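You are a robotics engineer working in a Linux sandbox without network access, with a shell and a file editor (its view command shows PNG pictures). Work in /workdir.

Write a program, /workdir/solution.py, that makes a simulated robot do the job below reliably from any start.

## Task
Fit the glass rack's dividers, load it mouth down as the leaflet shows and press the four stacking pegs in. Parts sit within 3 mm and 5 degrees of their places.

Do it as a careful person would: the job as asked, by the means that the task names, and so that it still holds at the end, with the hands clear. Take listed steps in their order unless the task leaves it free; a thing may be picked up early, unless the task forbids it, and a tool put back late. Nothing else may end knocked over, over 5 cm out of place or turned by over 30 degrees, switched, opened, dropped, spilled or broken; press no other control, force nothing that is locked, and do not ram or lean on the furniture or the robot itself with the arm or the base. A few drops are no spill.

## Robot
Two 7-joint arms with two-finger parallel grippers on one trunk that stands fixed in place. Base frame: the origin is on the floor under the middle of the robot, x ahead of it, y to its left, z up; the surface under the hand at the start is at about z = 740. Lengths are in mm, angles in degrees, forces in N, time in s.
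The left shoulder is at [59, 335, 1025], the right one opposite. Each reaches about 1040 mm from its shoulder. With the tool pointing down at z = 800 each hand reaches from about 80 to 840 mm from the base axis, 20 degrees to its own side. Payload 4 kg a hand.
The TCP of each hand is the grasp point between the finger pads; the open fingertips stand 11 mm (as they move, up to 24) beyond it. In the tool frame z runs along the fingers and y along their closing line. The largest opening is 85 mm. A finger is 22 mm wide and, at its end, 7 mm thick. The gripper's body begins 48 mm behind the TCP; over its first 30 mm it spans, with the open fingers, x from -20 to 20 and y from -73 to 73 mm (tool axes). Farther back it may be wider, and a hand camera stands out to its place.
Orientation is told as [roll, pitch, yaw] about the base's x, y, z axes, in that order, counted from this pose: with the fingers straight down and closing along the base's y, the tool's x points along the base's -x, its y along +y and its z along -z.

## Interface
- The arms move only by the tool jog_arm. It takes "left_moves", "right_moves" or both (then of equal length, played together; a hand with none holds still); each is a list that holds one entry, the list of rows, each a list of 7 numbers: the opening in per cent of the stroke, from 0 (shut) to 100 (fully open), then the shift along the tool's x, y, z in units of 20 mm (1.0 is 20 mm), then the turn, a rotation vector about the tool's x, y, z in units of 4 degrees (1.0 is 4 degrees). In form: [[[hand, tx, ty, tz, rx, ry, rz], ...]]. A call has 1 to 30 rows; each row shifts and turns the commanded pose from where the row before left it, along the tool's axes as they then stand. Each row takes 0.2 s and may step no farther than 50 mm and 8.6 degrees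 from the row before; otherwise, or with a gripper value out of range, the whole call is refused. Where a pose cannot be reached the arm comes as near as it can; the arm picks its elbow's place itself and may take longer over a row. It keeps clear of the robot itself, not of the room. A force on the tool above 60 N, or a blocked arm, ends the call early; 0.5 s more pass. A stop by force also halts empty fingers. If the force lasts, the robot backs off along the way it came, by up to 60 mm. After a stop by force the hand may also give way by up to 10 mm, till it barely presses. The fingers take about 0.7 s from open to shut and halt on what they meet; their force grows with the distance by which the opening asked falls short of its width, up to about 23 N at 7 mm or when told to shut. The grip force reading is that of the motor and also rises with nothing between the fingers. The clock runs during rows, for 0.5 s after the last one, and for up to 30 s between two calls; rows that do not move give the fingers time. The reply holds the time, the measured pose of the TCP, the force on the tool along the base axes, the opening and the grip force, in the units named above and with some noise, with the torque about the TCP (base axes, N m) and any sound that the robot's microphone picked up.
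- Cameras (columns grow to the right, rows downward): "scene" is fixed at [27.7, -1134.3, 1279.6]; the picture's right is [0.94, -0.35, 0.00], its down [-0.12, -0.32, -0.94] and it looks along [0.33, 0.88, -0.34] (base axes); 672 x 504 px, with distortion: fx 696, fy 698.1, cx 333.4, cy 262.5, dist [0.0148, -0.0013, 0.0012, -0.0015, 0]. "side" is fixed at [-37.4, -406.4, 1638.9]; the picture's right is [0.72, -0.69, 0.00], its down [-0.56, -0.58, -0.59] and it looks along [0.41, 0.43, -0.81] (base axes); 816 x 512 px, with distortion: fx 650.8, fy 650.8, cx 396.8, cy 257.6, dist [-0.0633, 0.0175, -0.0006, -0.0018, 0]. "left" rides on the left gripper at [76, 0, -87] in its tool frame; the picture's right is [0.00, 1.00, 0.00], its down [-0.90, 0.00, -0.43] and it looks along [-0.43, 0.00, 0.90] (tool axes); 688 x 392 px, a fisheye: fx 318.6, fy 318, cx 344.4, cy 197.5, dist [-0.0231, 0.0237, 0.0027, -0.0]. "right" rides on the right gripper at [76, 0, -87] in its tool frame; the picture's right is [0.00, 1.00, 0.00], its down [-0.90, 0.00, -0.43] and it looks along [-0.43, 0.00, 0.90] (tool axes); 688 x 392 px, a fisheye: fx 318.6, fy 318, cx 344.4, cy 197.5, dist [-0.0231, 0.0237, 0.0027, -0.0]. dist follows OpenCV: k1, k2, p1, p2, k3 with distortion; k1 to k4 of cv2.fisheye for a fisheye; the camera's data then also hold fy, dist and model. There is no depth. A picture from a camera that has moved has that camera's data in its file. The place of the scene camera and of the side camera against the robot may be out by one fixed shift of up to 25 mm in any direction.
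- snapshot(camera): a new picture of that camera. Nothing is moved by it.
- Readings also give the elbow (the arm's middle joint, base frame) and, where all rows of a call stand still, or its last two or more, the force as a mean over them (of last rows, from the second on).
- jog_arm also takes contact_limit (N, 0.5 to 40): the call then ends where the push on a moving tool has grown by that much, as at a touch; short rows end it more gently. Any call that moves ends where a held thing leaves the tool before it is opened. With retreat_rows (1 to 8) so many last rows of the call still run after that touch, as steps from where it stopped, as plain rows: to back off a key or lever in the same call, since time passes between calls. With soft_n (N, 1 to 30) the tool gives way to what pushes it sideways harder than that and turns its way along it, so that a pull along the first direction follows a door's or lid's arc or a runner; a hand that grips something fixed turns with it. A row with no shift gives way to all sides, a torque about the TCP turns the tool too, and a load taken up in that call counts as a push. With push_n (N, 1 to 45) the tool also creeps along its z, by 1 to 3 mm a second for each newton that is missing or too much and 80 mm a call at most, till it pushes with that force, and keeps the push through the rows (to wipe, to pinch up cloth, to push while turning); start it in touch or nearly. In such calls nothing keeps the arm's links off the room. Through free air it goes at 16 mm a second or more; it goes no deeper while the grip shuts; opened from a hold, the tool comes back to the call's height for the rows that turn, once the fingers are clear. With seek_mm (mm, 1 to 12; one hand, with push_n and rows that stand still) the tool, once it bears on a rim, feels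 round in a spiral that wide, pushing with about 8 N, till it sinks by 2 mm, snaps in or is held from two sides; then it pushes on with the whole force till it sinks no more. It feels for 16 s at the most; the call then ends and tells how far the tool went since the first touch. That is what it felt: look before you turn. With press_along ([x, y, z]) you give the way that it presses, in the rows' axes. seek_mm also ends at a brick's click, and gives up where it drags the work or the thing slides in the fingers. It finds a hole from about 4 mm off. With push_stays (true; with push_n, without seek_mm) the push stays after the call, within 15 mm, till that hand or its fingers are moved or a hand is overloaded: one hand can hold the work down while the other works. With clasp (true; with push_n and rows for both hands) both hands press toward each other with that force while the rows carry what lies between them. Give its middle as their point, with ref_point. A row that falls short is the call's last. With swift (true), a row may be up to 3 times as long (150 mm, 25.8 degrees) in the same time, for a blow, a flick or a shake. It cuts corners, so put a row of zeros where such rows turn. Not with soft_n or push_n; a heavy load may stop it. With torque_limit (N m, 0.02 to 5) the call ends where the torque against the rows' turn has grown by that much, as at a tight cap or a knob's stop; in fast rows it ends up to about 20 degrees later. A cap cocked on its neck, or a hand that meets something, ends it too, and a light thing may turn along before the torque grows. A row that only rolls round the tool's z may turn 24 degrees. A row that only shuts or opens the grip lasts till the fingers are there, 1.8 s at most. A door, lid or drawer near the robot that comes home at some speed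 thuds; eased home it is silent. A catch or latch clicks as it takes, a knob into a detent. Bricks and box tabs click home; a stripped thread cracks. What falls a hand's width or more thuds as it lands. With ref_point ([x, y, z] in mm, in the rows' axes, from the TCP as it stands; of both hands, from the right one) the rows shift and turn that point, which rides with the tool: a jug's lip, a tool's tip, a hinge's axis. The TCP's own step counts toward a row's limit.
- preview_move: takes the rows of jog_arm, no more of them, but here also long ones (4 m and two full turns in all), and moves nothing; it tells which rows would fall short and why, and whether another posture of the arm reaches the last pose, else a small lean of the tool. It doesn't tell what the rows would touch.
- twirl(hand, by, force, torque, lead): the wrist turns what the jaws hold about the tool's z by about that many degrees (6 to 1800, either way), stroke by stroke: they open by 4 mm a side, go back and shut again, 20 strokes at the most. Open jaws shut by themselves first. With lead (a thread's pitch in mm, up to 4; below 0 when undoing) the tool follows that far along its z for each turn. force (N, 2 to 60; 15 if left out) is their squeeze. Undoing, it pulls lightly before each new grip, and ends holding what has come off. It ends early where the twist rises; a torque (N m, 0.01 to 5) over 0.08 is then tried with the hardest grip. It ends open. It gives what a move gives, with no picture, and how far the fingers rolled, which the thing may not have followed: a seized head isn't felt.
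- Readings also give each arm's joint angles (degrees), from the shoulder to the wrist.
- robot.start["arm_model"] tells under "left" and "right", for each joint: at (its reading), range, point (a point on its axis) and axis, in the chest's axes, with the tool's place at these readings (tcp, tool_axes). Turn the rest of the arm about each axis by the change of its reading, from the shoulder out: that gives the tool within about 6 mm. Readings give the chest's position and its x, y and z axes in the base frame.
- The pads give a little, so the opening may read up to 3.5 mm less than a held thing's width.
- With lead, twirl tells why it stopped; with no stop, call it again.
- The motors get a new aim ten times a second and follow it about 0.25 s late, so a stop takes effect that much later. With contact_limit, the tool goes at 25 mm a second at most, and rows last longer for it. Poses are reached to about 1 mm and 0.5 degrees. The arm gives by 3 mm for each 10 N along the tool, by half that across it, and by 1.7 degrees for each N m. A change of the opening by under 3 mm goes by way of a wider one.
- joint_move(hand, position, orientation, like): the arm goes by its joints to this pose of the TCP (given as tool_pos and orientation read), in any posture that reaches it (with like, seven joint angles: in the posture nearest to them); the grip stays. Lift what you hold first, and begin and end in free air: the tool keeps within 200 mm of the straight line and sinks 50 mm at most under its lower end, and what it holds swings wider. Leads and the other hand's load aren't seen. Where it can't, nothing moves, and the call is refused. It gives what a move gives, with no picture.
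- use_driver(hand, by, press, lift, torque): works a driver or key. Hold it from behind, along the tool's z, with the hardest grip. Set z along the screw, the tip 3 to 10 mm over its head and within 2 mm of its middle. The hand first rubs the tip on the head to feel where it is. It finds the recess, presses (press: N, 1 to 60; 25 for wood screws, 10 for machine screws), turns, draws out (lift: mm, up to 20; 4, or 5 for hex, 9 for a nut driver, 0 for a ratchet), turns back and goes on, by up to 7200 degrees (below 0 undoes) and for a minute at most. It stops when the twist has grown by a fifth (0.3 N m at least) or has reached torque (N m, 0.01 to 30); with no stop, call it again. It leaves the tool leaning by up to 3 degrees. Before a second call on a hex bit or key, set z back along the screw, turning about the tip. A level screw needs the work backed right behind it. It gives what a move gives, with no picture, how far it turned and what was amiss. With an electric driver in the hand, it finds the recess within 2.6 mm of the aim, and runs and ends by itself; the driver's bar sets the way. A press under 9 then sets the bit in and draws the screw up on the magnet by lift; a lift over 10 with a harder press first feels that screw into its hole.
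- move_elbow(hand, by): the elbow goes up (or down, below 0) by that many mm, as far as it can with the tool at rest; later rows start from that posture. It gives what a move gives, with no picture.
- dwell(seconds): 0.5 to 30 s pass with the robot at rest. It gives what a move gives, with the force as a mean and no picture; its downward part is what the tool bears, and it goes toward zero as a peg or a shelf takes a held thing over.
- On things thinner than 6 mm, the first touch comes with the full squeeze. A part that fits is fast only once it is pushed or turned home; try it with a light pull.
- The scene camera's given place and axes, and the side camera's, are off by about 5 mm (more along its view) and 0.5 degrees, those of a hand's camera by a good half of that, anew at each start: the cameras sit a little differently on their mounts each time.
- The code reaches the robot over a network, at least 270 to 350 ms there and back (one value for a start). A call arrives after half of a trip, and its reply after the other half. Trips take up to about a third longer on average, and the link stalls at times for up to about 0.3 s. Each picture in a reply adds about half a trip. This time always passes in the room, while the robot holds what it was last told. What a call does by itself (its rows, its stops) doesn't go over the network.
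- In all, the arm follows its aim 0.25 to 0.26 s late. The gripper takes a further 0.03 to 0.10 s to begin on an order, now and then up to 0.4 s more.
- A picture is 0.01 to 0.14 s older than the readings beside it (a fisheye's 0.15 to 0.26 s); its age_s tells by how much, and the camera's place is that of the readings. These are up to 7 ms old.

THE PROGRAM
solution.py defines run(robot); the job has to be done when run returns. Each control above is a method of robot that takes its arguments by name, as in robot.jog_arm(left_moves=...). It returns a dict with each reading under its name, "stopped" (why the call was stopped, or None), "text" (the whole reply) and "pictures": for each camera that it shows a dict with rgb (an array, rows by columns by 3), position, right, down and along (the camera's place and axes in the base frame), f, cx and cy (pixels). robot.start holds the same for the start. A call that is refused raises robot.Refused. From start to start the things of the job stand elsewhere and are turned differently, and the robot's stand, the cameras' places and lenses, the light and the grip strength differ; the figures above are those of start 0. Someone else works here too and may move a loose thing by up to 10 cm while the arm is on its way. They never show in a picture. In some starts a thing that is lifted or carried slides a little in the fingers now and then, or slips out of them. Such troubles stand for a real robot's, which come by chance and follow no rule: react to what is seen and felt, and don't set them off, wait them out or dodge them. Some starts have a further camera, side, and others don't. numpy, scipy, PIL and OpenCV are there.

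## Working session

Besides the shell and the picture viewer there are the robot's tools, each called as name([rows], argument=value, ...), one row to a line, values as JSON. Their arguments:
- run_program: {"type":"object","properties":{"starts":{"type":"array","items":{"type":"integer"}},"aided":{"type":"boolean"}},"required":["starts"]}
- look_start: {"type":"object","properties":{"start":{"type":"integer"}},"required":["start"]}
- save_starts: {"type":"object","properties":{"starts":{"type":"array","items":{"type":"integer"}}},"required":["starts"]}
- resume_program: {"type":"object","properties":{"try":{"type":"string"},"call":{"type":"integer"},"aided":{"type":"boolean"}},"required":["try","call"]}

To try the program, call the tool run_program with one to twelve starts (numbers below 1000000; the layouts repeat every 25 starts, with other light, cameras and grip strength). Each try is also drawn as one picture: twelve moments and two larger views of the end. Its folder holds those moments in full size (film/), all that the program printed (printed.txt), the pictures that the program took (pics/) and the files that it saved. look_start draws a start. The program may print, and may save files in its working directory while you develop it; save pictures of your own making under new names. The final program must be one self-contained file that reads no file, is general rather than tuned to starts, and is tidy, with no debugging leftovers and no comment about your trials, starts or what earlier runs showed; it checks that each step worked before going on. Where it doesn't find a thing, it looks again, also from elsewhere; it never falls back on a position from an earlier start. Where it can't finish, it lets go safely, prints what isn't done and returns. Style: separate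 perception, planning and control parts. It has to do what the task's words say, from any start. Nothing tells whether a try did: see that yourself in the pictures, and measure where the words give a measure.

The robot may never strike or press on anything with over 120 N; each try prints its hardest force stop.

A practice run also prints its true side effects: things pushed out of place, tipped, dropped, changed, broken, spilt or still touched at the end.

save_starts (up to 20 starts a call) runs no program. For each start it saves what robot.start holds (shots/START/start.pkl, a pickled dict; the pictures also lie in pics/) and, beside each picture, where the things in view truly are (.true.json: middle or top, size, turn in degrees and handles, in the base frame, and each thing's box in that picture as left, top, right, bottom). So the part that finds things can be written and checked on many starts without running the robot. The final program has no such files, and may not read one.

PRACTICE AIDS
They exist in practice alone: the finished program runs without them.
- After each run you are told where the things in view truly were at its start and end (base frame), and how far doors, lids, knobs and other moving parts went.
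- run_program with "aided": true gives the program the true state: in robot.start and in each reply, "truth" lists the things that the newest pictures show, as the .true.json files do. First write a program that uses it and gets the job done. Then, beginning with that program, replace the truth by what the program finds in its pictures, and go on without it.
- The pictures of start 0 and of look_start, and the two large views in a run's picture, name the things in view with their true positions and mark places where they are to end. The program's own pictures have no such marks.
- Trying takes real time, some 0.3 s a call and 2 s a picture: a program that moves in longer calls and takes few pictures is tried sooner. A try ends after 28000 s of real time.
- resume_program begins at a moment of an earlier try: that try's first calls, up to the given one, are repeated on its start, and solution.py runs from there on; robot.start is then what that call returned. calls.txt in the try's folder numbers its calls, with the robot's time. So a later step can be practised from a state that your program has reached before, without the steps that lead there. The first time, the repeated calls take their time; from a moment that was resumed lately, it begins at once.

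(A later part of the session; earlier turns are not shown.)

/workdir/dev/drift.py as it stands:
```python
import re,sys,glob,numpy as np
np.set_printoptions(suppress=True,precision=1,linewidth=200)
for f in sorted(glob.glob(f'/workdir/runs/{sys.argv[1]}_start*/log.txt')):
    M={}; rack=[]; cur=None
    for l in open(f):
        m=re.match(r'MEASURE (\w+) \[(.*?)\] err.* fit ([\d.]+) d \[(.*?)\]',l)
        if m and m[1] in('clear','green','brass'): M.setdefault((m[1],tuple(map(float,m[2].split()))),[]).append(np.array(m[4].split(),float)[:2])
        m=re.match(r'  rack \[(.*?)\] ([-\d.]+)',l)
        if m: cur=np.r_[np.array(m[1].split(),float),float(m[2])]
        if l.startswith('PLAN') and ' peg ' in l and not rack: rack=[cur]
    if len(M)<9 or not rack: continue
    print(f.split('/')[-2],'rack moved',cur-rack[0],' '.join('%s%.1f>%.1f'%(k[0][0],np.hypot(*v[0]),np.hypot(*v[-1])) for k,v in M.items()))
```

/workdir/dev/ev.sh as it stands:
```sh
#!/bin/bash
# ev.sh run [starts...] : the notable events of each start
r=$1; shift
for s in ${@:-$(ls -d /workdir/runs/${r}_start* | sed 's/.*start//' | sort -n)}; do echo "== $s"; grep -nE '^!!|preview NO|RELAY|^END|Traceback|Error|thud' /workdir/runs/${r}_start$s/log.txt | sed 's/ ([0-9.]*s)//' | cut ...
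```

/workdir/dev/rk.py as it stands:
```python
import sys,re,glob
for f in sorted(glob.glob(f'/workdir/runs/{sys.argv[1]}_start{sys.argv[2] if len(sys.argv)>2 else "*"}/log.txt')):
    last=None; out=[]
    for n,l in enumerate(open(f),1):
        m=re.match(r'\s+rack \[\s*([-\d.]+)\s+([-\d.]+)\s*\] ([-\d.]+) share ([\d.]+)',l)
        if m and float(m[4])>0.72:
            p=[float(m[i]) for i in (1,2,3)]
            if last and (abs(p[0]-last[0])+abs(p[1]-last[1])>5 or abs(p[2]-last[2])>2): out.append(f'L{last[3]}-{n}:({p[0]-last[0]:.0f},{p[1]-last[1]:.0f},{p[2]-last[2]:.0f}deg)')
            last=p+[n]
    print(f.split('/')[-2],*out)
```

run_program(starts=[38,62,63,64,65,66,67,88])

```text
start 38: the program ran to its end; ended at 863 s after 518 calls; force stops 0; side effects: none; picture: runs/020_start38/film.png
truly, at the start (base frame, mm): 
truly, at the end (base frame, mm): glass rack middle [528.0, 94.0, 770.0], turned -91.0 degrees; blue divider middle [496.0, 95.0, 773.0], turned -91.0 degrees; yellow divider middle [528.0, 61.0, 773.0], turned -1.0 degrees; blue divider middle [562.0, 93.0, 773.0], turned -91.0 degrees; yellow divider middle [530.0, 127.0, 773.0], turned -2.0 degrees; brass measure middle [464.0, 161.0, 784.0], turned 87.0 degrees; brass measure middle [461.0, 29.0, 784.0], turned 87.0 degrees; brass measure middle [463.0, 95.0, 784.0], turned 85.0 degrees; green beaker middle [530.0, 160.0, 787.0], turned 88.0 degrees; green beaker middle [529.0, 95.0, 787.0], turned 103.0 degrees; green beaker middle [527.0, 28.0, 787.0], turned 87.0 degrees; tasting glass middle [593.0, 26.0, 790.0], turned 87.0 degrees; tasting glass middle [595.0, 93.0, 790.0], turned 88.0 degrees; tasting glass middle [597.0, 159.0, 790.0], turned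 -47.0 degrees; stacking peg middle [418.0, -11.0, 815.0], turned 61.0 degrees; stacking peg middle [639.0, 200.0, 815.0], turned -62.0 degrees

start 62: the program ran to its end; ended at 777 s after 493 calls; force stops 0; side effects: none; picture: runs/020_start62/film.png
truly, at the start (base frame, mm): 
truly, at the end (base frame, mm): glass rack middle [445.0, -7.0, 770.0], turned 6.0 degrees; blue divider middle [442.0, 26.0, 773.0], turned -174.0 degrees; yellow divider middle [413.0, -11.0, 773.0], turned -84.0 degrees; blue divider middle [448.0, -40.0, 773.0], turned -174.0 degrees; yellow divider middle [478.0, -4.0, 773.0], turned -84.0 degrees; brass measure middle [517.0, -66.0, 784.0], turned 35.0 degrees; brass measure middle [385.0, -80.0, 784.0], turned 95.0 degrees; brass measure middle [451.0, -73.0, 784.0], turned 96.0 degrees; green beaker middle [379.0, -14.0, 787.0], turned 95.0 degrees; green beaker middle [511.0, -2.0, 787.0], turned 81.0 degrees; green beaker middle [444.0, -7.0, 787.0], turned 80.0 degrees; tasting glass middle [504.0, 66.0, 790.0], turned 51.0 degrees; tasting glass middle [373.0, 53.0, 790.0], turned 96.0 degrees; tasting glass middle [439.0, 59.0, 790.0], turned 95.0 degrees; stacking peg middle [563.0, -104.0, 815.0], turned -5.0 degrees; stacking peg middle [542.0, 111.0, 815.0], turned 129.0 degrees

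start 63: the program ran to its end; ended at 909 s after 538 calls; force stops 0; side effects: none; picture: runs/020_start63/film.png
truly, at the start (base frame, mm): 
truly, at the end (base frame, mm): glass rack middle [528.0, 93.0, 770.0], turned -92.0 degrees; blue divider middle [495.0, 94.0, 773.0], turned -91.0 degrees; yellow divider middle [527.0, 60.0, 773.0], turned -2.0 degrees; blue divider middle [561.0, 92.0, 773.0], turned -91.0 degrees; yellow divider middle [528.0, 126.0, 773.0], turned -2.0 degrees; brass measure middle [464.0, 161.0, 784.0], turned 87.0 degrees; brass measure middle [459.0, 30.0, 784.0], turned 87.0 degrees; brass measure middle [462.0, 95.0, 784.0], turned 87.0 degrees; green beaker middle [526.0, 28.0, 787.0], turned 87.0 degrees; green beaker middle [528.0, 93.0, 787.0], turned 73.0 degrees; green beaker middle [530.0, 159.0, 787.0], turned 87.0 degrees; tasting glass middle [593.0, 25.0, 790.0], turned 88.0 degrees; tasting glass middle [595.0, 92.0, 790.0], turned 88.0 degrees; tasting glass middle [597.0, 158.0, 790.0], turned -48.0 degrees; stacking peg middle [417.0, -12.0, 815.0], turned 61.0 degrees; stacking peg middle [639.0, 198.0, 815.0], turned -62.0 degrees

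start 64: the program ran to its end; ended at 857 s after 522 calls; force stops 0; side effects: none; picture: runs/020_start64/film.png
truly, at the start (base frame, mm): glass rack middle [468.0, -40.0, 770.0], turned -90.0 degrees; blue divider middle [641.0, 240.0, 771.0], turned -91.0 degrees; yellow divider middle [586.0, 241.0, 771.0], turned -91.0 degrees; blue divider middle [530.0, 242.0, 771.0], turned -91.0 degrees; yellow divider middle [475.0, 243.0, 771.0], turned -91.0 degrees; brass measure middle [608.0, -266.0, 782.0], turned 89.0 degrees; brass measure middle [505.0, -431.0, 782.0], turned 89.0 degrees; brass measure middle [406.0, -346.0, 782.0], turned 89.0 degrees; green beaker middle [606.0, -349.0, 785.0], turned 89.0 degrees; green beaker middle [507.0, -265.0, 785.0], turned 89.0 degrees; green beaker middle [405.0, -429.0, 785.0], turned 89.0 degrees; tasting glass middle [407.0, -263.0, 788.0], turned 89.0 degrees; tasting glass middle [506.0, -348.0, 788.0], turned 89.0 degrees; tasting glass middle [605.0, -432.0, 788.0], turned 89.0 degrees; stacking peg middle [358.0, 184.0, 771.0], turned 149.0 degrees; stacking peg middle [504.0, 201.0, 771.0], turned -71.0 degrees
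truly, at the end (base frame, mm): glass rack middle [467.0, -42.0, 770.0], turned -90.0 degrees; blue divider middle [435.0, -42.0, 773.0], turned -90.0 degrees; yellow divider middle [468.0, -9.0, 773.0], turned 0.0 degrees; blue divider middle [501.0, -42.0, 773.0], turned -90.0 degrees; yellow divider middle [468.0, -75.0, 773.0], turned -180.0 degrees; brass measure middle [401.0, 23.0, 784.0], turned 89.0 degrees; brass measure middle [401.0, -108.0, 784.0], turned 59.0 degrees; brass measure middle [402.0, -42.0, 784.0], turned 89.0 degrees; green beaker middle [467.0, -107.0, 787.0], turned 59.0 degrees; green beaker middle [467.0, 23.0, 787.0], turned 3.0 degrees; green beaker middle [467.0, -42.0, 787.0], turned 119.0 degrees; tasting glass middle [533.0, 24.0, 790.0], turned 44.0 degrees; tasting glass middle [533.0, -42.0, 790.0], turned 89.0 degrees; tasting glass middle [533.0, -107.0, 790.0], turned 119.0 degrees; stacking peg middle [576.0, 66.0, 815.0], turned 149.0 degrees; stacking peg middle [360.0, -150.0, 815.0], turned -71.0 degrees

start 65: the program ran to its end; ended at 882 s after 536 calls; force stops 0; side effects: none; picture: runs/020_start65/film.png
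truly, at the start (base frame, mm): glass rack middle [397.0, 53.0, 770.0], turned -90.0 degrees; blue divider middle [571.0, 348.0, 771.0], turned -94.0 degrees; yellow divider middle [516.0, 352.0, 771.0], turned -94.0 degrees; blue divider middle [461.0, 356.0, 771.0], turned -94.0 degrees; yellow divider middle [407.0, 360.0, 771.0], turned -94.0 degrees; brass measure middle [509.0, -156.0, 782.0], turned 86.0 degrees; brass measure middle [397.0, -314.0, 782.0], turned 86.0 degrees; brass measure middle [303.0, -224.0, 782.0], turned 86.0 degrees; green beaker middle [503.0, -239.0, 785.0], turned 86.0 degrees; green beaker middle [409.0, -149.0, 785.0], turned 86.0 degrees; green beaker middle [297.0, -307.0, 785.0], turned 86.0 degrees; tasting glass middle [309.0, -141.0, 788.0], turned 86.0 degrees; tasting glass middle [403.0, -231.0, 788.0], turned 86.0 degrees; tasting glass middle [497.0, -322.0, 788.0], turned 86.0 degrees; stacking peg middle [216.0, 423.0, 767.0], turned 38.0 degrees; stacking peg middle [501.0, 226.0, 771.0], turned -116.0 degrees
truly, at the end (base frame, mm): glass rack middle [397.0, 52.0, 770.0], turned -90.0 degrees; blue divider middle [364.0, 51.0, 773.0], turned -90.0 degrees; yellow divider middle [397.0, 85.0, 773.0], turned -180.0 degrees; blue divider middle [430.0, 52.0, 773.0], turned -90.0 degrees; yellow divider middle [397.0, 19.0, 773.0], turned -180.0 degrees; brass measure middle [330.0, 116.0, 784.0], turned 71.0 degrees; brass measure middle [331.0, -15.0, 784.0], turned 86.0 degrees; brass measure middle [331.0, 49.0, 784.0], turned 86.0 degrees; green beaker middle [398.0, 51.0, 787.0], turned 86.0 degrees; green beaker middle [397.0, 117.0, 787.0], turned 86.0 degrees; green beaker middle [397.0, -15.0, 787.0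], turned 57.0 degrees; tasting glass middle [462.0, 117.0, 790.0], turned 41.0 degrees; tasting glass middle [462.0, 51.0, 790.0], turned 86.0 degrees; tasting glass middle [463.0, -16.0, 790.0], turned 86.0 degrees; stacking peg middle [289.0, -57.0, 814.0], turned 38.0 degrees; stacking peg middle [506.0, -55.0, 815.0], turned -117.0 degrees

start 66: the program ran to its end; ended at 848 s after 512 calls; force stops 0; side effects: none; picture: runs/020_start66/film.png
truly, at the start (base frame, mm): 
truly, at the end (base frame, mm): glass rack middle [415.0, -32.0, 770.0], turned -178.0 degrees; blue divider middle [414.0, 0.0, 773.0], turned -178.0 degrees; yellow divider middle [382.0, -34.0, 773.0], turned -88.0 degrees; blue divider middle [416.0, -65.0, 773.0], turned -178.0 degrees; yellow divider middle [448.0, -32.0, 773.0], turned -88.0 degrees; brass measure middle [478.0, 36.0, 784.0], turned 92.0 degrees; brass measure middle [412.0, 33.0, 784.0], turned 92.0 degrees; brass measure middle [346.0, 31.0, 784.0], turned 97.0 degrees; green beaker middle [349.0, -34.0, 787.0], turned 92.0 degrees; green beaker middle [481.0, -30.0, 787.0], turned 93.0 degrees; green beaker middle [415.0, -32.0, 787.0], turned 124.0 degrees; tasting glass middle [483.0, -95.0, 790.0], turned 47.0 degrees; tasting glass middle [417.0, -98.0, 790.0], turned 92.0 degrees; tasting glass middle [351.0, -100.0, 790.0], turned 92.0 degrees; stacking peg middle [526.0, -136.0, 815.0], turned -176.0 degrees; stacking peg middle [303.0, 73.0, 814.0], turned 30.0 degrees

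start 67: the program ran to its end; ended at 837 s after 500 calls; force stops 0; side effects: none; picture: runs/020_start67/film.png
truly, at the start (base frame, mm): 
truly, at the end (base frame, mm): glass rack middle [456.0, -13.0, 770.0], turned -90.0 degrees; blue divider middle [424.0, -13.0, 773.0], turned -89.0 degrees; yellow divider middle [457.0, 20.0, 773.0], turned 0.0 degrees; blue divider middle [490.0, -12.0, 773.0], turned -89.0 degrees; yellow divider middle [457.0, -45.0, 773.0], turned 0.0 degrees; brass measure middle [390.0, 53.0, 784.0], turned 61.0 degrees; brass measure middle [391.0, -80.0, 784.0], turned 91.0 degrees; brass measure middle [390.0, -14.0, 784.0], turned 91.0 degrees; green beaker middle [456.0, -13.0, 787.0], turned 92.0 degrees; green beaker middle [455.0, 53.0, 787.0], turned 91.0 degrees; green beaker middle [456.0, -79.0, 787.0], turned 122.0 degrees; tasting glass middle [522.0, 54.0, 790.0], turned 46.0 degrees; tasting glass middle [522.0, -12.0, 790.0], turned 91.0 degrees; tasting glass middle [523.0, -77.0, 790.0], turned 91.0 degrees; stacking peg middle [565.0, -120.0, 815.0], turned -174.0 degrees; stacking peg middle [348.0, 95.0, 815.0], turned 125.0 degrees

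start 88: the program ran to its end; ended at 866 s after 531 calls; force stops 0; side effects: none; picture: runs/020_start88/film.png
truly, at the start (base frame, mm): 
truly, at the end (base frame, mm): glass rack middle [530.0, 94.0, 770.0], turned -91.0 degrees; blue divider middle [497.0, 95.0, 773.0], turned -91.0 degrees; yellow divider middle [531.0, 127.0, 773.0], turned 179.0 degrees; blue divider middle [563.0, 93.0, 773.0], turned -91.0 degrees; yellow divider middle [530.0, 61.0, 773.0], turned -1.0 degrees; brass measure middle [465.0, 161.0, 784.0], turned 88.0 degrees; brass measure middle [463.0, 30.0, 784.0], turned 88.0 degrees; brass measure middle [463.0, 94.0, 784.0], turned 88.0 degrees; green beaker middle [531.0, 159.0, 787.0], turned 86.0 degrees; green beaker middle [529.0, 94.0, 787.0], turned 102.0 degrees; green beaker middle [529.0, 27.0, 787.0], turned 88.0 degrees; tasting glass middle [595.0, 28.0, 790.0], turned 28.0 degrees; tasting glass middle [596.0, 93.0, 790.0], turned 88.0 degrees; tasting glass middle [597.0, 158.0, 790.0], turned 13.0 degrees; stacking peg middle [420.0, -12.0, 815.0], turned 62.0 degrees; stacking peg middle [640.0, 200.0, 815.0], turned -62.0 degrees
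```

```bash
cd /workdir && cp -r src /tmp/src_020 && tail -n 3 runs/020_start*/printed.txt | cut -c1-200; W=150 N=60 dev/ev.sh 020 | grep -vE "no route|untwist|preview" | head -80; python3 dev/drift.py 020; python3 dev/rk.py 020
```

```text
==> runs/020_start38/printed.txt <==

==> runs/020_start62/printed.txt <==

==> runs/020_start63/printed.txt <==

==> runs/020_start64/printed.txt <==

==> runs/020_start65/printed.txt <==

==> runs/020_start66/printed.txt <==

==> runs/020_start67/printed.txt <==

==> runs/020_start88/printed.txt <==
== 38
566:END 17
== 62
551:END 17
== 63
73:!! SETBACK in put_in : the blue divider met something on its way in
591:END 17
== 64
261:!! LOST green [ 507.5 -264.5  785.3]
262:!! FOUND green [ 466.6 -295.9  785.3] tilt 0 fit 1.00
263:!! SETBACK in fetch : the green beaker is no longer under the hand
580:END 17
== 65
602:END 17
== 66
306:!! SETBACK in put_in : the green beaker slipped out of the fingers
316:!! TUMBLED green [ 354.6 -429.1  785.8] ax[  0.   1. 100.] x[-100.   -2.    0.] fit 0.93
317:!! EXAMINED [ 354.6 -428.9  785.6] t0 f0.90
570:END 17
== 67
554:END 17
== 88
110:!! SETBACK in put_in : the yellow divider slipped out of the fingers
122:!! TUMBLED yellow [585.5 407.1 772.7] ax[ -0.   0. 100.] x[  -2. -100.    0.] fit 0.86
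123:!! EXAMINED [474.9 409.7 771.1] t0 f0.88 | [585.5 407.2 772.3] t0 f0.88
583:END 17
020_start38 rack moved [0. 0. 0.] c0.7>0.7 c0.9>0.5 c0.8>0.2 g1.0>1.1 g0.5>0.5 g0.7>1.1 b0.3>0.7 b0.9>0.9 b1.1>0.8
020_start62 rack moved [-0.2  0.3  0.1] c2.1>0.4 c0.8>0.9 c0.1>0.2 g1.6>1.4 g0.5>0.6 g0.7>0.6 b0.2>0.3 b0.9>0.7 b1.3>0.3
020_start63 rack moved [-0.1  0.7  0.2] c0.3>0.3 c1.0>0.9 c1.2>0.8 g0.1>0.2 g1.1>0.5 g0.2>0.3 b0.5>1.0 b0.6>0.7 b1.5>2.0
020_start64 rack moved [0.2 0.1 0.1] c1.8>0.7 c0.7>0.8 c0.4>1.3 g1.5>1.3 g0.6>0.7 g0.1>0.8 b1.0>0.8 b0.3>1.0 b0.3>0.7
020_start65 rack moved [-0.2 -0.7  0.1] c0.6>1.2 c0.7>1.1 c1.3>1.7 g1.2>1.0 g0.9>1.1 g0.6>0.9 b1.0>0.8 b2.0>1.7 b2.8>0.7
020_start66 rack moved [ 0.8 -0.9 -0.1] c1.0>0.8 c0.5>0.5 c0.4>0.4 g0.5>0.4 g0.4>0.3 g0.7>0.6 b0.4>0.7 b0.8>0.9 b1.2>1.2
020_start67 rack moved [-0.1  0.3 -0.1] c0.8>0.8 c0.5>0.2 c0.9>1.0 g0.9>0.7 g0.8>0.9 g0.9>0.9 b0.2>0.3 b0.9>0.4 b0.8>1.3
020_start88 rack moved [0.2 0.4 0.1] c1.5>1.2 c1.4>0.4 c0.4>0.6 g0.7>0.5 g1.0>0.3 g0.5>0.5 b0.4>1.1 b1.1>0.5 b1.0>0.1
020_start38
020_start62
020_start63
020_start64
020_start65
020_start66
020_start67
020_start88
```

View /workdir/runs/020_start38/film.png

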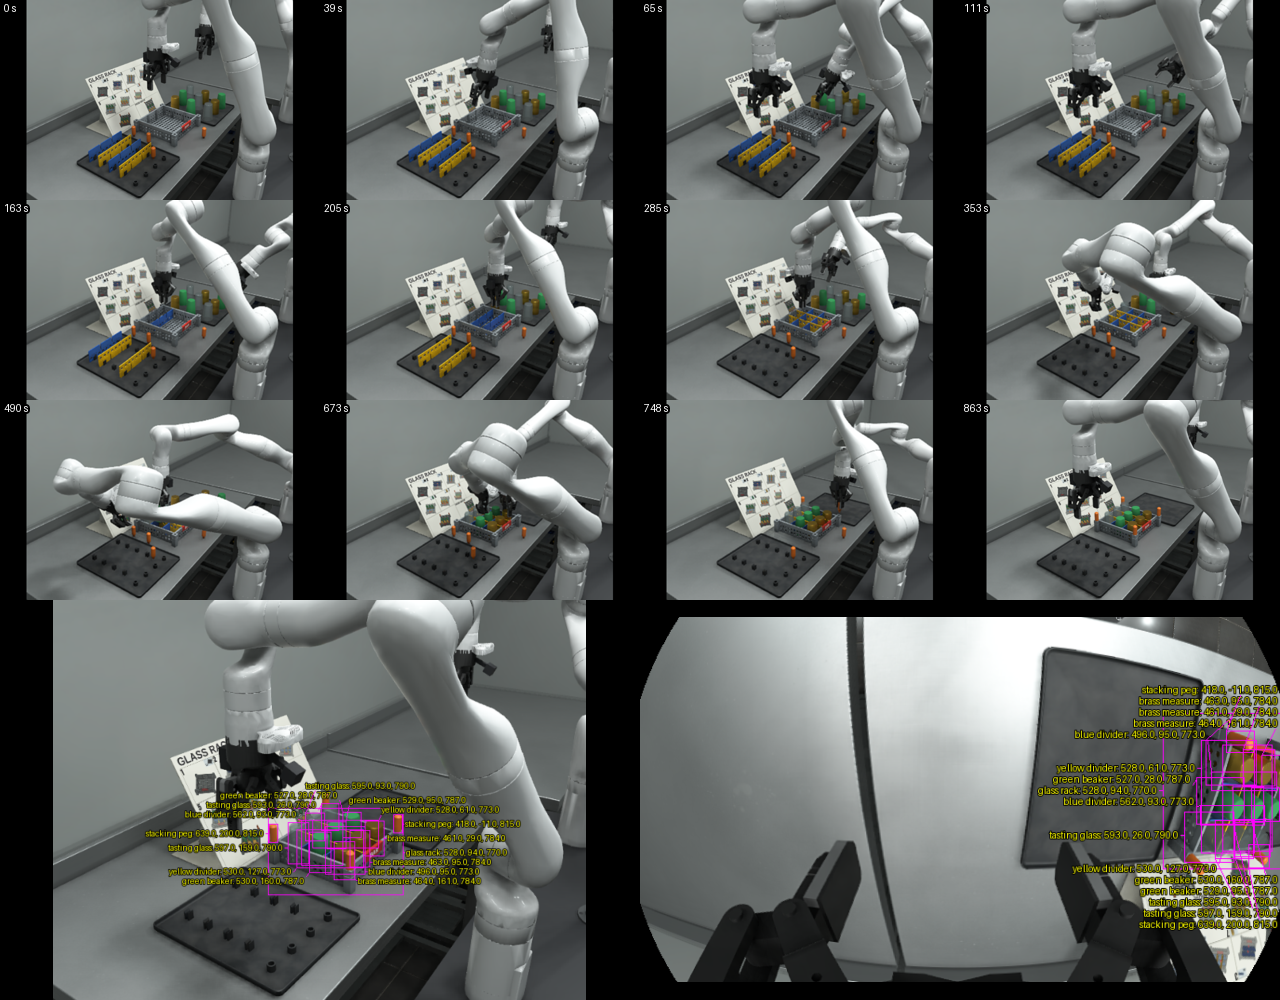

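```bash
cd /workdir && cat dev/drops.py && cat dev/debug.py && cat src/00_head.py
```

```text
# ---- development only: forced drops
_DROP_KINDS,_DROP_P,_ROWS,_STOP_AFTER=('peg',),0.45,(4,14),99
_armed=[None]; _rng=[None]; _dropped=set()
_tu=Job.take_up
def _tu2(self,arm,kind,pose,awkward):
    _tu(self,arm,kind,pose,awkward)
    if _rng[0] is None: _rng[0]=np.random.default_rng(int(abs(self.scene.rack.p[0]*1e4)))
    n=sum(bool(p.filled) for p in self.scene.places)
    if kind in _DROP_KINDS and n not in _dropped and not awkward:
        _dropped.add(n)
        if _rng[0].random()<_DROP_P: _armed[0]=(arm,int(_rng[0].integers(*_ROWS)))
Job.take_up=_tu2
_j3=Arm._jog
def _jog3(self,poses,**o):
    if not (_armed[0] and _armed[0][0] is self and len(poses)>_armed[0][1] and not o): return _j3(self,poses,**o)
    k=_armed[0][1]; _armed[0]=None; poses=poses[:k+2]; rows=self._rows(poses)
    for r in rows[k-1:]: r[0]=min(100,(self.opening+9)/0.85)
    self._note(self.robot.jog_arm(**{f"{self.side}_moves":[rows]})); _calls[0]+=1
    self.aim=poses[-1]; self.asked=0; log('!! FORCED DROP row',k,poses[k-1].p)
    _j3(self,[raised(self.aim,10),raised(self.aim,20)]*1)
    self.readings['stopped']='the held thing left the tool'
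Arm._jog=_jog3
_fn=Job.fill_next
class _Done(Exception): pass
def _fn2(self):
    if sum(bool(p.filled) for p in self.scene.places)>=_STOP_AFTER: raise _Done
    return _fn(self)
Job.fill_next=_fn2
_do=Job.do
def _do2(self):
    try: _do(self)
    except _Done: pass
Job.do=_do2

# ---- development only
import pickle as _pk, time as _tm, traceback as _tb
np.set_printoptions(suppress=True,precision=1,linewidth=250)
_lf=open('log.txt','w')
def log(*a): print(*a,file=_lf,flush=True)
_n=[0]; _calls=[0]; _job=[None]
def _ps(P): return '%s ax%s yaw%.1f'%(P.p,(P.R[:,2]*100).round().astype(int),P.yaw)
def _look2(self):
    pic=self.robot.snapshot(camera=self.side)["pictures"][self.side]
    _n[0]+=1; _calls[0]+=1
    v=self.view(pic); v.name='v%03d'%_n[0]
    meta={k:x for k,x in self.readings.items() if k not in('pictures','text')}; meta.update(side=self.side,mount=self.mount,other_mount=self.other.mount,cast=v.cast)
    J=_job[0]; sc=J.scene; T=lambda P: None if P is None else (P.p,P.R)
    meta['scene']=dict(rack=T(sc.rack),leaflet=T(sc.leaflet and sc.leaflet.pose),places=[(p.kind,T(p.pose),T(p.filled)) for p in sc.places],loose=[(p.kind,T(p.pose)) for p in sc.loose],fittings=[(T(b.pose),b.half) for b in sc.fittings],trays=[T(t) for t in sc.trays],load=J.load and (J.load.arm.side,J.load.kind,T(J.load.in_hand)))
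    p=dict(pic); p['rgb']=cv2.imencode('.png',pic['rgb'][...,::-1])[1].tobytes()
    _pk.dump((p,meta),open(v.name+'.pkl','wb'))
    log('     look',v.name,self.side,self.pose.p,'call',_calls[0])
    return v
Arm.look=_look2
_jog=Arm._jog
def _jog2(self,poses,**o):
    _jog(self,poses,**o); r=self.readings; _calls[0]+=1
    extra={k:x for k,x in r.items() if not k.startswith(('left','right','chest')) and k not in('text','time','pictures','truth','stopped') and not k.startswith('stopped in')}
    log('     #%d %s t%.1f n%d'%(_calls[0],self.side[0],r['time'],len(poses)),self.pose.p,'e',self.pose.p-poses[-1].p,hand_angles(self.side,self.pose.R).round(),'F',self.force,'w',self.opening,'TW%s'%np.round(self.read('joint angles')) if self.twisted else '',{k:v for k,v in o.items() if k!='press_along'} or '',(r['stopped'] or '')[:110],extra or '')
Arm._jog=_jog2
def _wrap(owner,name,show):
    f=getattr(owner,name) if owner else globals()[name]
    def g(*a,**k):
        t=_tm.process_time()
        try: r=f(*a,**k)
        except Setback as e:
            if not getattr(e,'told',0): e.told=1; log('!! SETBACK in',name,':',e)
            raise
        s=show(r,*a,**k)
        if s: log(s,'(%.1fs)'%(_tm.process_time()-t))
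        return r
    if owner: setattr(owner,name,g)
    else: globals()[name]=g
_init=Job.__init__
def _init2(self,robot): _job[0]=self; _init(self,robot)
Job.__init__=_init2
def _cp(r,*a): _calls[0]+=1; return None if r else '  preview NO '+a[0].side+' '+_pv[0]
_pv=['']
_wrap(Arm,'can_pass',_cp)
def _ut(r,s,p): _calls[0]+=1; return '!! untwist %s -> %s %s'%(s.side,s.pose.p,np.round(s.read('joint angles')))
_wrap(Arm,'untwist',_ut)
_wrap(Planner,'route',lambda r,s,side,a,b,*x,**k:None if r else '!! no route %s %s %s -> %s %s'%(side,a.p,hand_angles(side,a.R),b.p,hand_angles(side,b.R)))
_loose=lambda sc:' | '.join('%s %s t%.0f f%.2f'%(p.kind,p.middle,p.tilt,p.fit) for p in sc.loose)
_wrap(Job,'calibrate',lambda r,s,arm,**k:'CAL %s %d %s rack %s'%(arm.side,len(r),arm.mount.round(2).tolist(),_ps(s.scene.rack)))
_wrap(Job,'survey',lambda r,s:'SURVEY leaflet %s\n  %s'%(_ps(s.scene.leaflet.pose),_loose(s.scene)))
_wrap(Job,'choose_fetch',lambda r,s,k,t:(lambda r,so:('RELAY ' if so else '')+'PLAN %s %s at %s tilt %.0f cost %.1f skew %d open %.0f tool %s %s end %s %s'%(r.side,k,r.part.middle,r.part.tilt,r.cost,r.skew,r.opening,r.tool.p,hand_angles(r.side,r.tool.R),r.end and r.end.p,r.end and hand_angles(r.side,r.end.R)))(*r))
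_wrap(Job,'fetch',lambda r,s,k,t:'HELD %s w %.1f in hand %s'%(k,s.load.arm.opening,_ps(s.load.in_hand)))
_wrap(Job,'sight',lambda r,s,**k:'  slid %.1f'%r)
_wrap(None,'fit_held',lambda r,*a:'  INHAND %s %s fit %.2f'%(r.kind,_ps(r.pose),r.fit))
_wrap(None,'fit_rack',lambda r,*a,**k:'  rack %s %.2f share %.2f'%(r[0].p[:2],r[0].yaw,r[1]))
_wrap(Scene,'measure',lambda r,s,v,place:'MEASURE %s %s err %s fit %.2f d %s'%(r.kind,place.pose.p[:2],np.array(place.error(r)),r.fit,r.middle-Part(r.kind,place.pose).middle))
_wrap(None,'find_tumbled',lambda r,*a:'!! TUMBLED %s %s ax%s x%s fit %.2f'%(r.kind,r.middle,(r.axis*100).round(),(r.pose.R[:,0]*100).round(),r.fit))
_wrap(None,'stray_spot',lambda r,v,k,*a:'  stray %s %s'%(k,r))
_wrap(Scene,'examine',lambda r,s,v,k,c:'!! EXAMINED '+' | '.join('%s t%.0f f%.2f'%(p.middle,p.tilt,p.fit) for p in s.loose if p.kind==k))
_wrap(Planner,'handovers',lambda r,s,side,k,ih,h:'!! HANDOVERS %d %s'%(len(r),r and (hand_angles(side,(r[0][0]@ih.inverse()).R),hand_angles([e for e in SIDES if e!=side][0],(r[0][0]@r[0][1]).R),r[0][1].p)))
_wrap(Planner,'shoves',lambda r,s,p:'!! SHOVES %d %s'%(len(r),r and (r[0][0],r[0][1].p,r[0][2].p)))
_re=Scene.recheck
def _re2(self,views,centre,reach):
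    b={id(p):(p,p.middle) for p in self.loose}; t=_tm.process_time(); _re(self,views,centre,reach)
    log('  recheck',' '.join('%s%s:%.2f'%(p.kind[0],p.middle-b[id(p)][1],p.fit) for p in self.loose if id(p) in b and (p.middle!=b[id(p)][1]).any()),'(%.1fs)'%(_tm.process_time()-t))
    for p,m in b.values():
        if p not in self.loose: log('!! LOST',p.kind,m)
    for p in self.loose:
        if id(p) not in b: log('!! FOUND',p.kind,p.middle,'tilt %.0f fit %.2f'%(p.tilt,p.fit))
Scene.recheck=_re2
for _k in ('fill_next','put_in','put_down','hand_over','final_check','look_at','post_lookout','search','push_home','closer_look'): _wrap(Job,_k,lambda *a,**k:None)
_run=run
def run(robot):
    pm=robot.preview_move
    def pv(**k):
        r=pm(**k); _pv[0]=r['text'][:300].replace('\n',' '); return r
    robot.preview_move=pv
    try: _run(robot)
    except Exception:
        log(_tb.format_exc()); raise
    log('END',sum(bool(p.filled) for p in _job[0].scene.places))
"""Fit a glass rack's dividers, load its glasses mouth down and press its stacking pegs in.

Lengths are in mm and angles in degrees, in the robot's base frame unless a name says otherwise.
The file has four parts: what is known of the parts and the hand, perception, planning, control.
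"""
import itertools
from contextlib import suppress
from dataclasses import dataclass
from functools import cached_property, lru_cache

import cv2
import numpy as np
from scipy.optimize import least_squares
from scipy.spatial.distance import cdist
from scipy.spatial.transform import Rotation

# ======================================================================================
# The parts, the hand and small geometric helpers
# ======================================================================================

TABLE = 740.0
TRAY = 4.0
TRAY_RIM = 13.0
TRAY_HALF = (165.0, 135.0)
TRAY_SLOTS = (-40.0, 15.0, 70.0, 125.0)
CLIP_TOP = 25.0

# The rack's own frame: the origin is under its middle, x points away from the red tag, z up.
RACK_INNER = 97.7
RACK_OUTER = 104.2
RACK_FLOOR = 6.0
RACK_WALL = 60.1
RACK_TOP = 60.3
RACK_HALF = 118.2
POST = 108.0
POST_HOLE = 5.1
GUIDE = 33.0
CELL = 66.0
TAG_HALF = 40.0

DIVIDER_HALF = 96.5
DIVIDER_THICK = 3.2
DIVIDER_HEIGHT = 54.0
DIVIDER_CHAMFER = 2.8
DIVIDER_HOLES = np.arange(-4, 5) * 21.3
DIVIDER_HOLE_ROW = {"blue": 15.5, "yellow": 38.5}

# Outlines of the round parts as (height over the lower end, radius); glasses stand mouth down.
OUTLINE = {
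    "clear": ((0.0, 26.1), (84.0, 21.0), (88.0, 19.0)),
    "green": ((0.0, 26.6), (78.2, 20.5), (82.3, 18.7)),
    "brass": ((0.0, 24.0), (72.5, 21.8), (76.0, 20.6)),
    "peg": ((0.0, 3.6), (1.5, 4.8), (14.0, 4.8), (14.0, 9.5), (50.5, 9.5), (55.0, 6.3)),
}
PIN = 14.0

# The leaflet's page: x to the reader's right from its middle, y up its slope from the table.
PAGE_HALF = 210.0
PAGE_FOOT, PAGE_TOP = 8.0, 307.0
PAGE_SLOPE = 60.0
PAGE_PLAN = (100.2, 51.0)
PAGE_CELL = 19.3

GLASSES = ("clear", "green", "brass")
DIVIDERS = ("blue", "yellow")
COUNT = {"blue": 2, "yellow": 2, "clear": 3, "green": 3, "brass": 3, "peg": 4}
NAMES = {"blue": "blue divider", "yellow": "yellow divider", "clear": "tasting glass",
         "green": "green beaker", "brass": "brass measure", "peg": "stacking peg"}
HUES = {"peg": (10, 28), "brass": (36, 60), "yellow": (36, 60), "green": (125, 155), "blue": (210, 232), "clear": None}

EX, EY, EZ = np.eye(3)
TOOL_DOWN = np.diag([-1.0, 1.0, -1.0])
CAMERA_ON_TOOL = np.array([76.0, 0.0, -87.0])
STROKE = 85.0


def unit(v):
    v = np.asarray(v, float)
    return v / np.maximum(np.linalg.norm(v, axis=-1, keepdims=True), 1e-12)


def turn(axis, degrees):
    return Rotation.from_rotvec(unit(axis) * degrees, degrees=True).as_matrix()


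def from_rotvec(degrees):
    return Rotation.from_rotvec(degrees, degrees=True).as_matrix()


def to_rotvec(matrix):
    return Rotation.from_matrix(matrix).as_rotvec(degrees=True)


def wrap(degrees, period=360.0):
    return (degrees + period / 2) % period - period / 2


def heading(v):
    return float(np.degrees(np.arctan2(v[1], v[0])))


def angle_between(a, b):
    return float(np.degrees(np.arccos(np.clip(unit(a) @ unit(b), -1, 1))))


def tool_axes(yaw, lean=0.0):
    """The tool pointing down, turned by yaw; with lean its fingers tip away from its camera."""
    return turn(EZ, yaw) @ turn(EY, -lean) @ TOOL_DOWN


def axes_around(z):
    """Right-handed axes whose third one is z; where z leans, the second one is level."""
    z = unit(z)
    y = unit(np.cross(z, EZ if abs(z[2]) < 0.99 else EX))
    return np.column_stack([np.cross(y, z), y, z])


@dataclass
class Pose:
    p: np.ndarray
    R: np.ndarray

    def __matmul__(self, other):
        return Pose(self.p + self.R @ other.p, self.R @ other.R)

    def inverse(self):
        return Pose(-self.R.T @ self.p, self.R.T)

    def apply(self, points):
        return np.asarray(points, float) @ self.R.T + self.p

    def local(self, points):
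        return (np.asarray(points, float) - self.p) @ self.R

    def shifted(self, by):
        return Pose(self.p + np.asarray(by, float), self.R)

    def near(self, other, mm, degrees):
        return np.linalg.norm(self.p - other.p) <= mm and np.linalg.norm(to_rotvec(self.R.T @ other.R)) <= degrees

    @property
    def yaw(self):
        return heading(self.R[:, 0])


def level_pose(x, y, z, yaw):
    return Pose(np.array([x, y, z], float), turn(EZ, yaw))


@dataclass(eq=False)
class Part:
    """A divider, glass or peg. Its frame: the origin at its lower end, z up as it is to sit, x along a divider."""
    kind: str
    pose: Pose
    fit: float = 0.0

    @property
    def axis(self):
        return self.pose.R[:, 2]

    @property
    def lengthwise(self):
        return self.pose.R[:, 0] if self.kind in DIVIDERS else self.axis

    @property
    def height(self):
        return height_of(self.kind)

    @property
    def middle(self):
        return self.pose.apply([0, 0, self.height / 2])

    @property
    def tilt(self):
        return angle_between(self.axis, EZ)

    @property
    def block(self):
        return Block.spanning(self.pose, (-DIVIDER_HALF, DIVIDER_HALF), (-DIVIDER_THICK / 2, DIVIDER_THICK / 2),
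                              (0, DIVIDER_HEIGHT))

    def upended(self):
        return Part(self.kind, self.pose @ Pose(self.height * EZ, turn(EX, 180)), self.fit)

    def surface(self):
        """Points spread over its skin."""
        if self.kind in DIVIDERS:
            return self.pose.apply(box_corners(np.linspace(-DIVIDER_HALF, DIVIDER_HALF, 25), (0,),
                                               np.linspace(0, DIVIDER_HEIGHT, 4)))
        heights = np.linspace(0, self.height, 7)
        return self.pose.apply(np.vstack([circle(12) * radius_of(self.kind, h) + h * EZ for h in heights]))

    def distance(self, points):
        if self.kind in DIVIDERS:
            return self.block.distance(points)
        q = self.pose.local(points)
        beside = np.hypot(q[..., 0], q[..., 1]) - radius_of(self.kind, q[..., 2])
        beyond = np.abs(q[..., 2] - self.height / 2) - self.height / 2
        return np.hypot(np.maximum(beside, 0), np.maximum(beyond, 0)) + np.minimum(np.maximum(beside, beyond), 0)


@dataclass(eq=False)
class Block:
    pose: Pose
    half: np.ndarray

    @staticmethod
    def spanning(frame, *spans):
        return Block(Pose(frame.apply(np.mean(spans, axis=1)), frame.R), np.ptp(spans, axis=1) / 2)

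    def distance(self, points):
        q = np.abs(self.pose.local(points)) - self.half
        return np.linalg.norm(np.maximum(q, 0), axis=-1) + np.minimum(q.max(axis=-1), 0)


@dataclass(eq=False)
class Leaflet:
    """The leaflet on its stand. Its frame: the origin under the middle of its foot, x away from the reader."""
    pose: Pose

    @property
    def page(self):
        slope = turn(EY, -PAGE_SLOPE) @ EX
        return self.pose @ Pose(np.zeros(3), np.column_stack([-EY, slope, np.cross(-EY, slope)]))

    def distance(self, points):
        q, top = self.pose.local(points), PAGE_TOP * turn(EY, -PAGE_SLOPE) @ EX
        return np.maximum.reduce([self.page.local(points)[..., 2], np.abs(q[..., 1]) - PAGE_HALF, -q[..., 0],
                                  q[..., 0] - top[0] - 10, q[..., 2] - top[2]]) - 3


def rack_blocks(rack):
    post = (2 * POST - RACK_HALF, RACK_HALF)
    blocks = [Block.spanning(rack, (-RACK_INNER, RACK_INNER), (-RACK_INNER, RACK_INNER), (0, RACK_FLOOR))]
    for quarter in range(4):
        frame = rack @ level_pose(0, 0, 0, 90 * quarter)
        blocks += [Block.spanning(frame, (RACK_INNER, RACK_OUTER), (-POST, POST), (0, RACK_WALL)),
                   Block.spanning(frame, post, post, (0, RACK_TOP))]
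    return blocks


def tray_blocks(tray, fitted):
    """A tray's rim; the dividers' tray is also fitted with clips for them and a row of sockets."""
    x, y = TRAY_HALF
    spans = [((side * x - 2 - 2 * side, side * x + 2 - 2 * side), (-y, y), (0, TRAY_RIM)) for side in (1, -1)]
    spans += [((-x, x), (side * y - 2 - 2 * side, side * y + 2 - 2 * side), (0, TRAY_RIM)) for side in (1, -1)]
    if fitted:
        spans += [((x - 4.5, x + 4.5), (y - 7, y + 7), (0, CLIP_TOP - 1)) for x in TRAY_SLOTS for y in (-70, 70)]
        spans += [((-117.5, -102.5), (y - 7.5, y + 7.5), (0, 19)) for y in (-90, -30, 30, 90)]
    return [Block.spanning(tray, *span) for span in spans]


def clearance(obstacles, points, radii=0.0, enough=30.0):
    """The least gap between balls at these points and the obstacles, as far as it is under enough."""
    middle = (points.min(axis=0) + points.max(axis=0)) / 2
    extent = np.max(np.linalg.norm(points - middle, axis=1) + radii)
    for obstacle in obstacles:
        if obstacle.distance(middle) - extent < enough:
            enough = min(enough, float(np.min(obstacle.distance(points) - radii)))
    return enough


def height_of(kind):
    return DIVIDER_HEIGHT if kind in DIVIDERS else OUTLINE[kind][-1][0]


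def radius_of(kind, height):
    return np.interp(height, *zip(*OUTLINE[kind]))


def grip_width(kind, in_hand):
    """How wide a part is between the fingers that hold it in this way."""
    if abs(in_hand.R[1, 2]) > 0.7:
        return height_of(kind) * abs(in_hand.R[1, 2])
    return DIVIDER_THICK if kind in DIVIDERS else 19.0 if kind == "peg" else 45.0


def circle(count):
    angles = np.arange(count) * 2 * np.pi / count
    return np.column_stack([np.cos(angles), np.sin(angles), 0 * angles])


def box_corners(xs, ys, zs):
    return np.array(list(itertools.product(xs, ys, zs)), float)


def finger_joint(opening):
    """Where a finger's inner joint stands in the tool's y and z at this opening."""
    y = opening / 2 + 7.5
    return y, -77.5 + np.sqrt(57.5 ** 2 - (y - 13.2) ** 2)


def fingertip(opening):
    """How far the fingertips stand beyond the TCP at this opening."""
    return finger_joint(opening)[1] + 44.5


def finger_parts(opening):
    """The corners of the convex pieces of both fingers and the palm, in the tool's frame."""
    y, z = finger_joint(opening)
    gap = opening / 2
    swing = np.radians(38.4 - 45.8 * opening / STROKE)
    crank = 30.6 + 31.8 * np.cos(swing), -83.5 + 31.8 * np.sin(swing)

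    def link(half, a, b, radius=6.0):
        return np.vstack([box_corners((-half, half), (c[0] - radius, c[0] + radius),
                                      (c[1] - radius, c[1] + radius)) for c in (a, b)])

    finger = [box_corners((-11, 11), (gap, gap + 7), (z + 7, z + 44.5)),
              np.vstack([box_corners((-8, 8), (gap + 7, gap + 13), (z + 37,)),
                         box_corners((-8, 8), (gap + 7, gap + 17), (z + 5,))]),
              link(13.5, (y, z), (y + 18, z - 6.5)),
              link(19.5, (13.2, -77.5), (y, z)),
              link(8.0, crank, (y + 18, z - 6.5))]
    palm = box_corners((-20, 20), (-42, 42), (-95, -68))
    return finger + [part * [1, -1, 1] for part in finger] + [palm]


def body_balls():
    """The hand behind its fingers, with its camera and wrist, as balls (x, y, z, radius) in the tool's frame."""
    wrist = [(0, 0, z, 46) for z in np.arange(-125.0, -340, -25)]
    camera = [(x, y, -102, 21) for x in (45, 66, 86) for y in (-10, 10)]
    housing = [(45, y, -195, 32) for y in (-25, 0, 25)]
    return np.array(wrist + camera + housing, float)


@lru_cache(maxsize=None)
def hand_balls(opening):
    """The whole hand at this opening, as balls (x, y, z, radius) in the tool's frame."""
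    shares = np.linspace(0, 1, 7)[:, None]
    points = np.vstack([a + shares * (b - a) for part in finger_parts(opening)
                        for a, b in itertools.combinations(part, 2)])
    points = points[np.argsort(-np.abs(points) @ (1, 1, 0), kind="stable")]
    cell = np.where(points[:, 2:] > -20, 3.0, 9.0)
    points = points[np.unique(np.hstack([np.floor(points / cell), cell]), axis=0, return_index=True)[1]]
    return np.vstack([np.column_stack([points, np.zeros(len(points))]), body_balls()])
```

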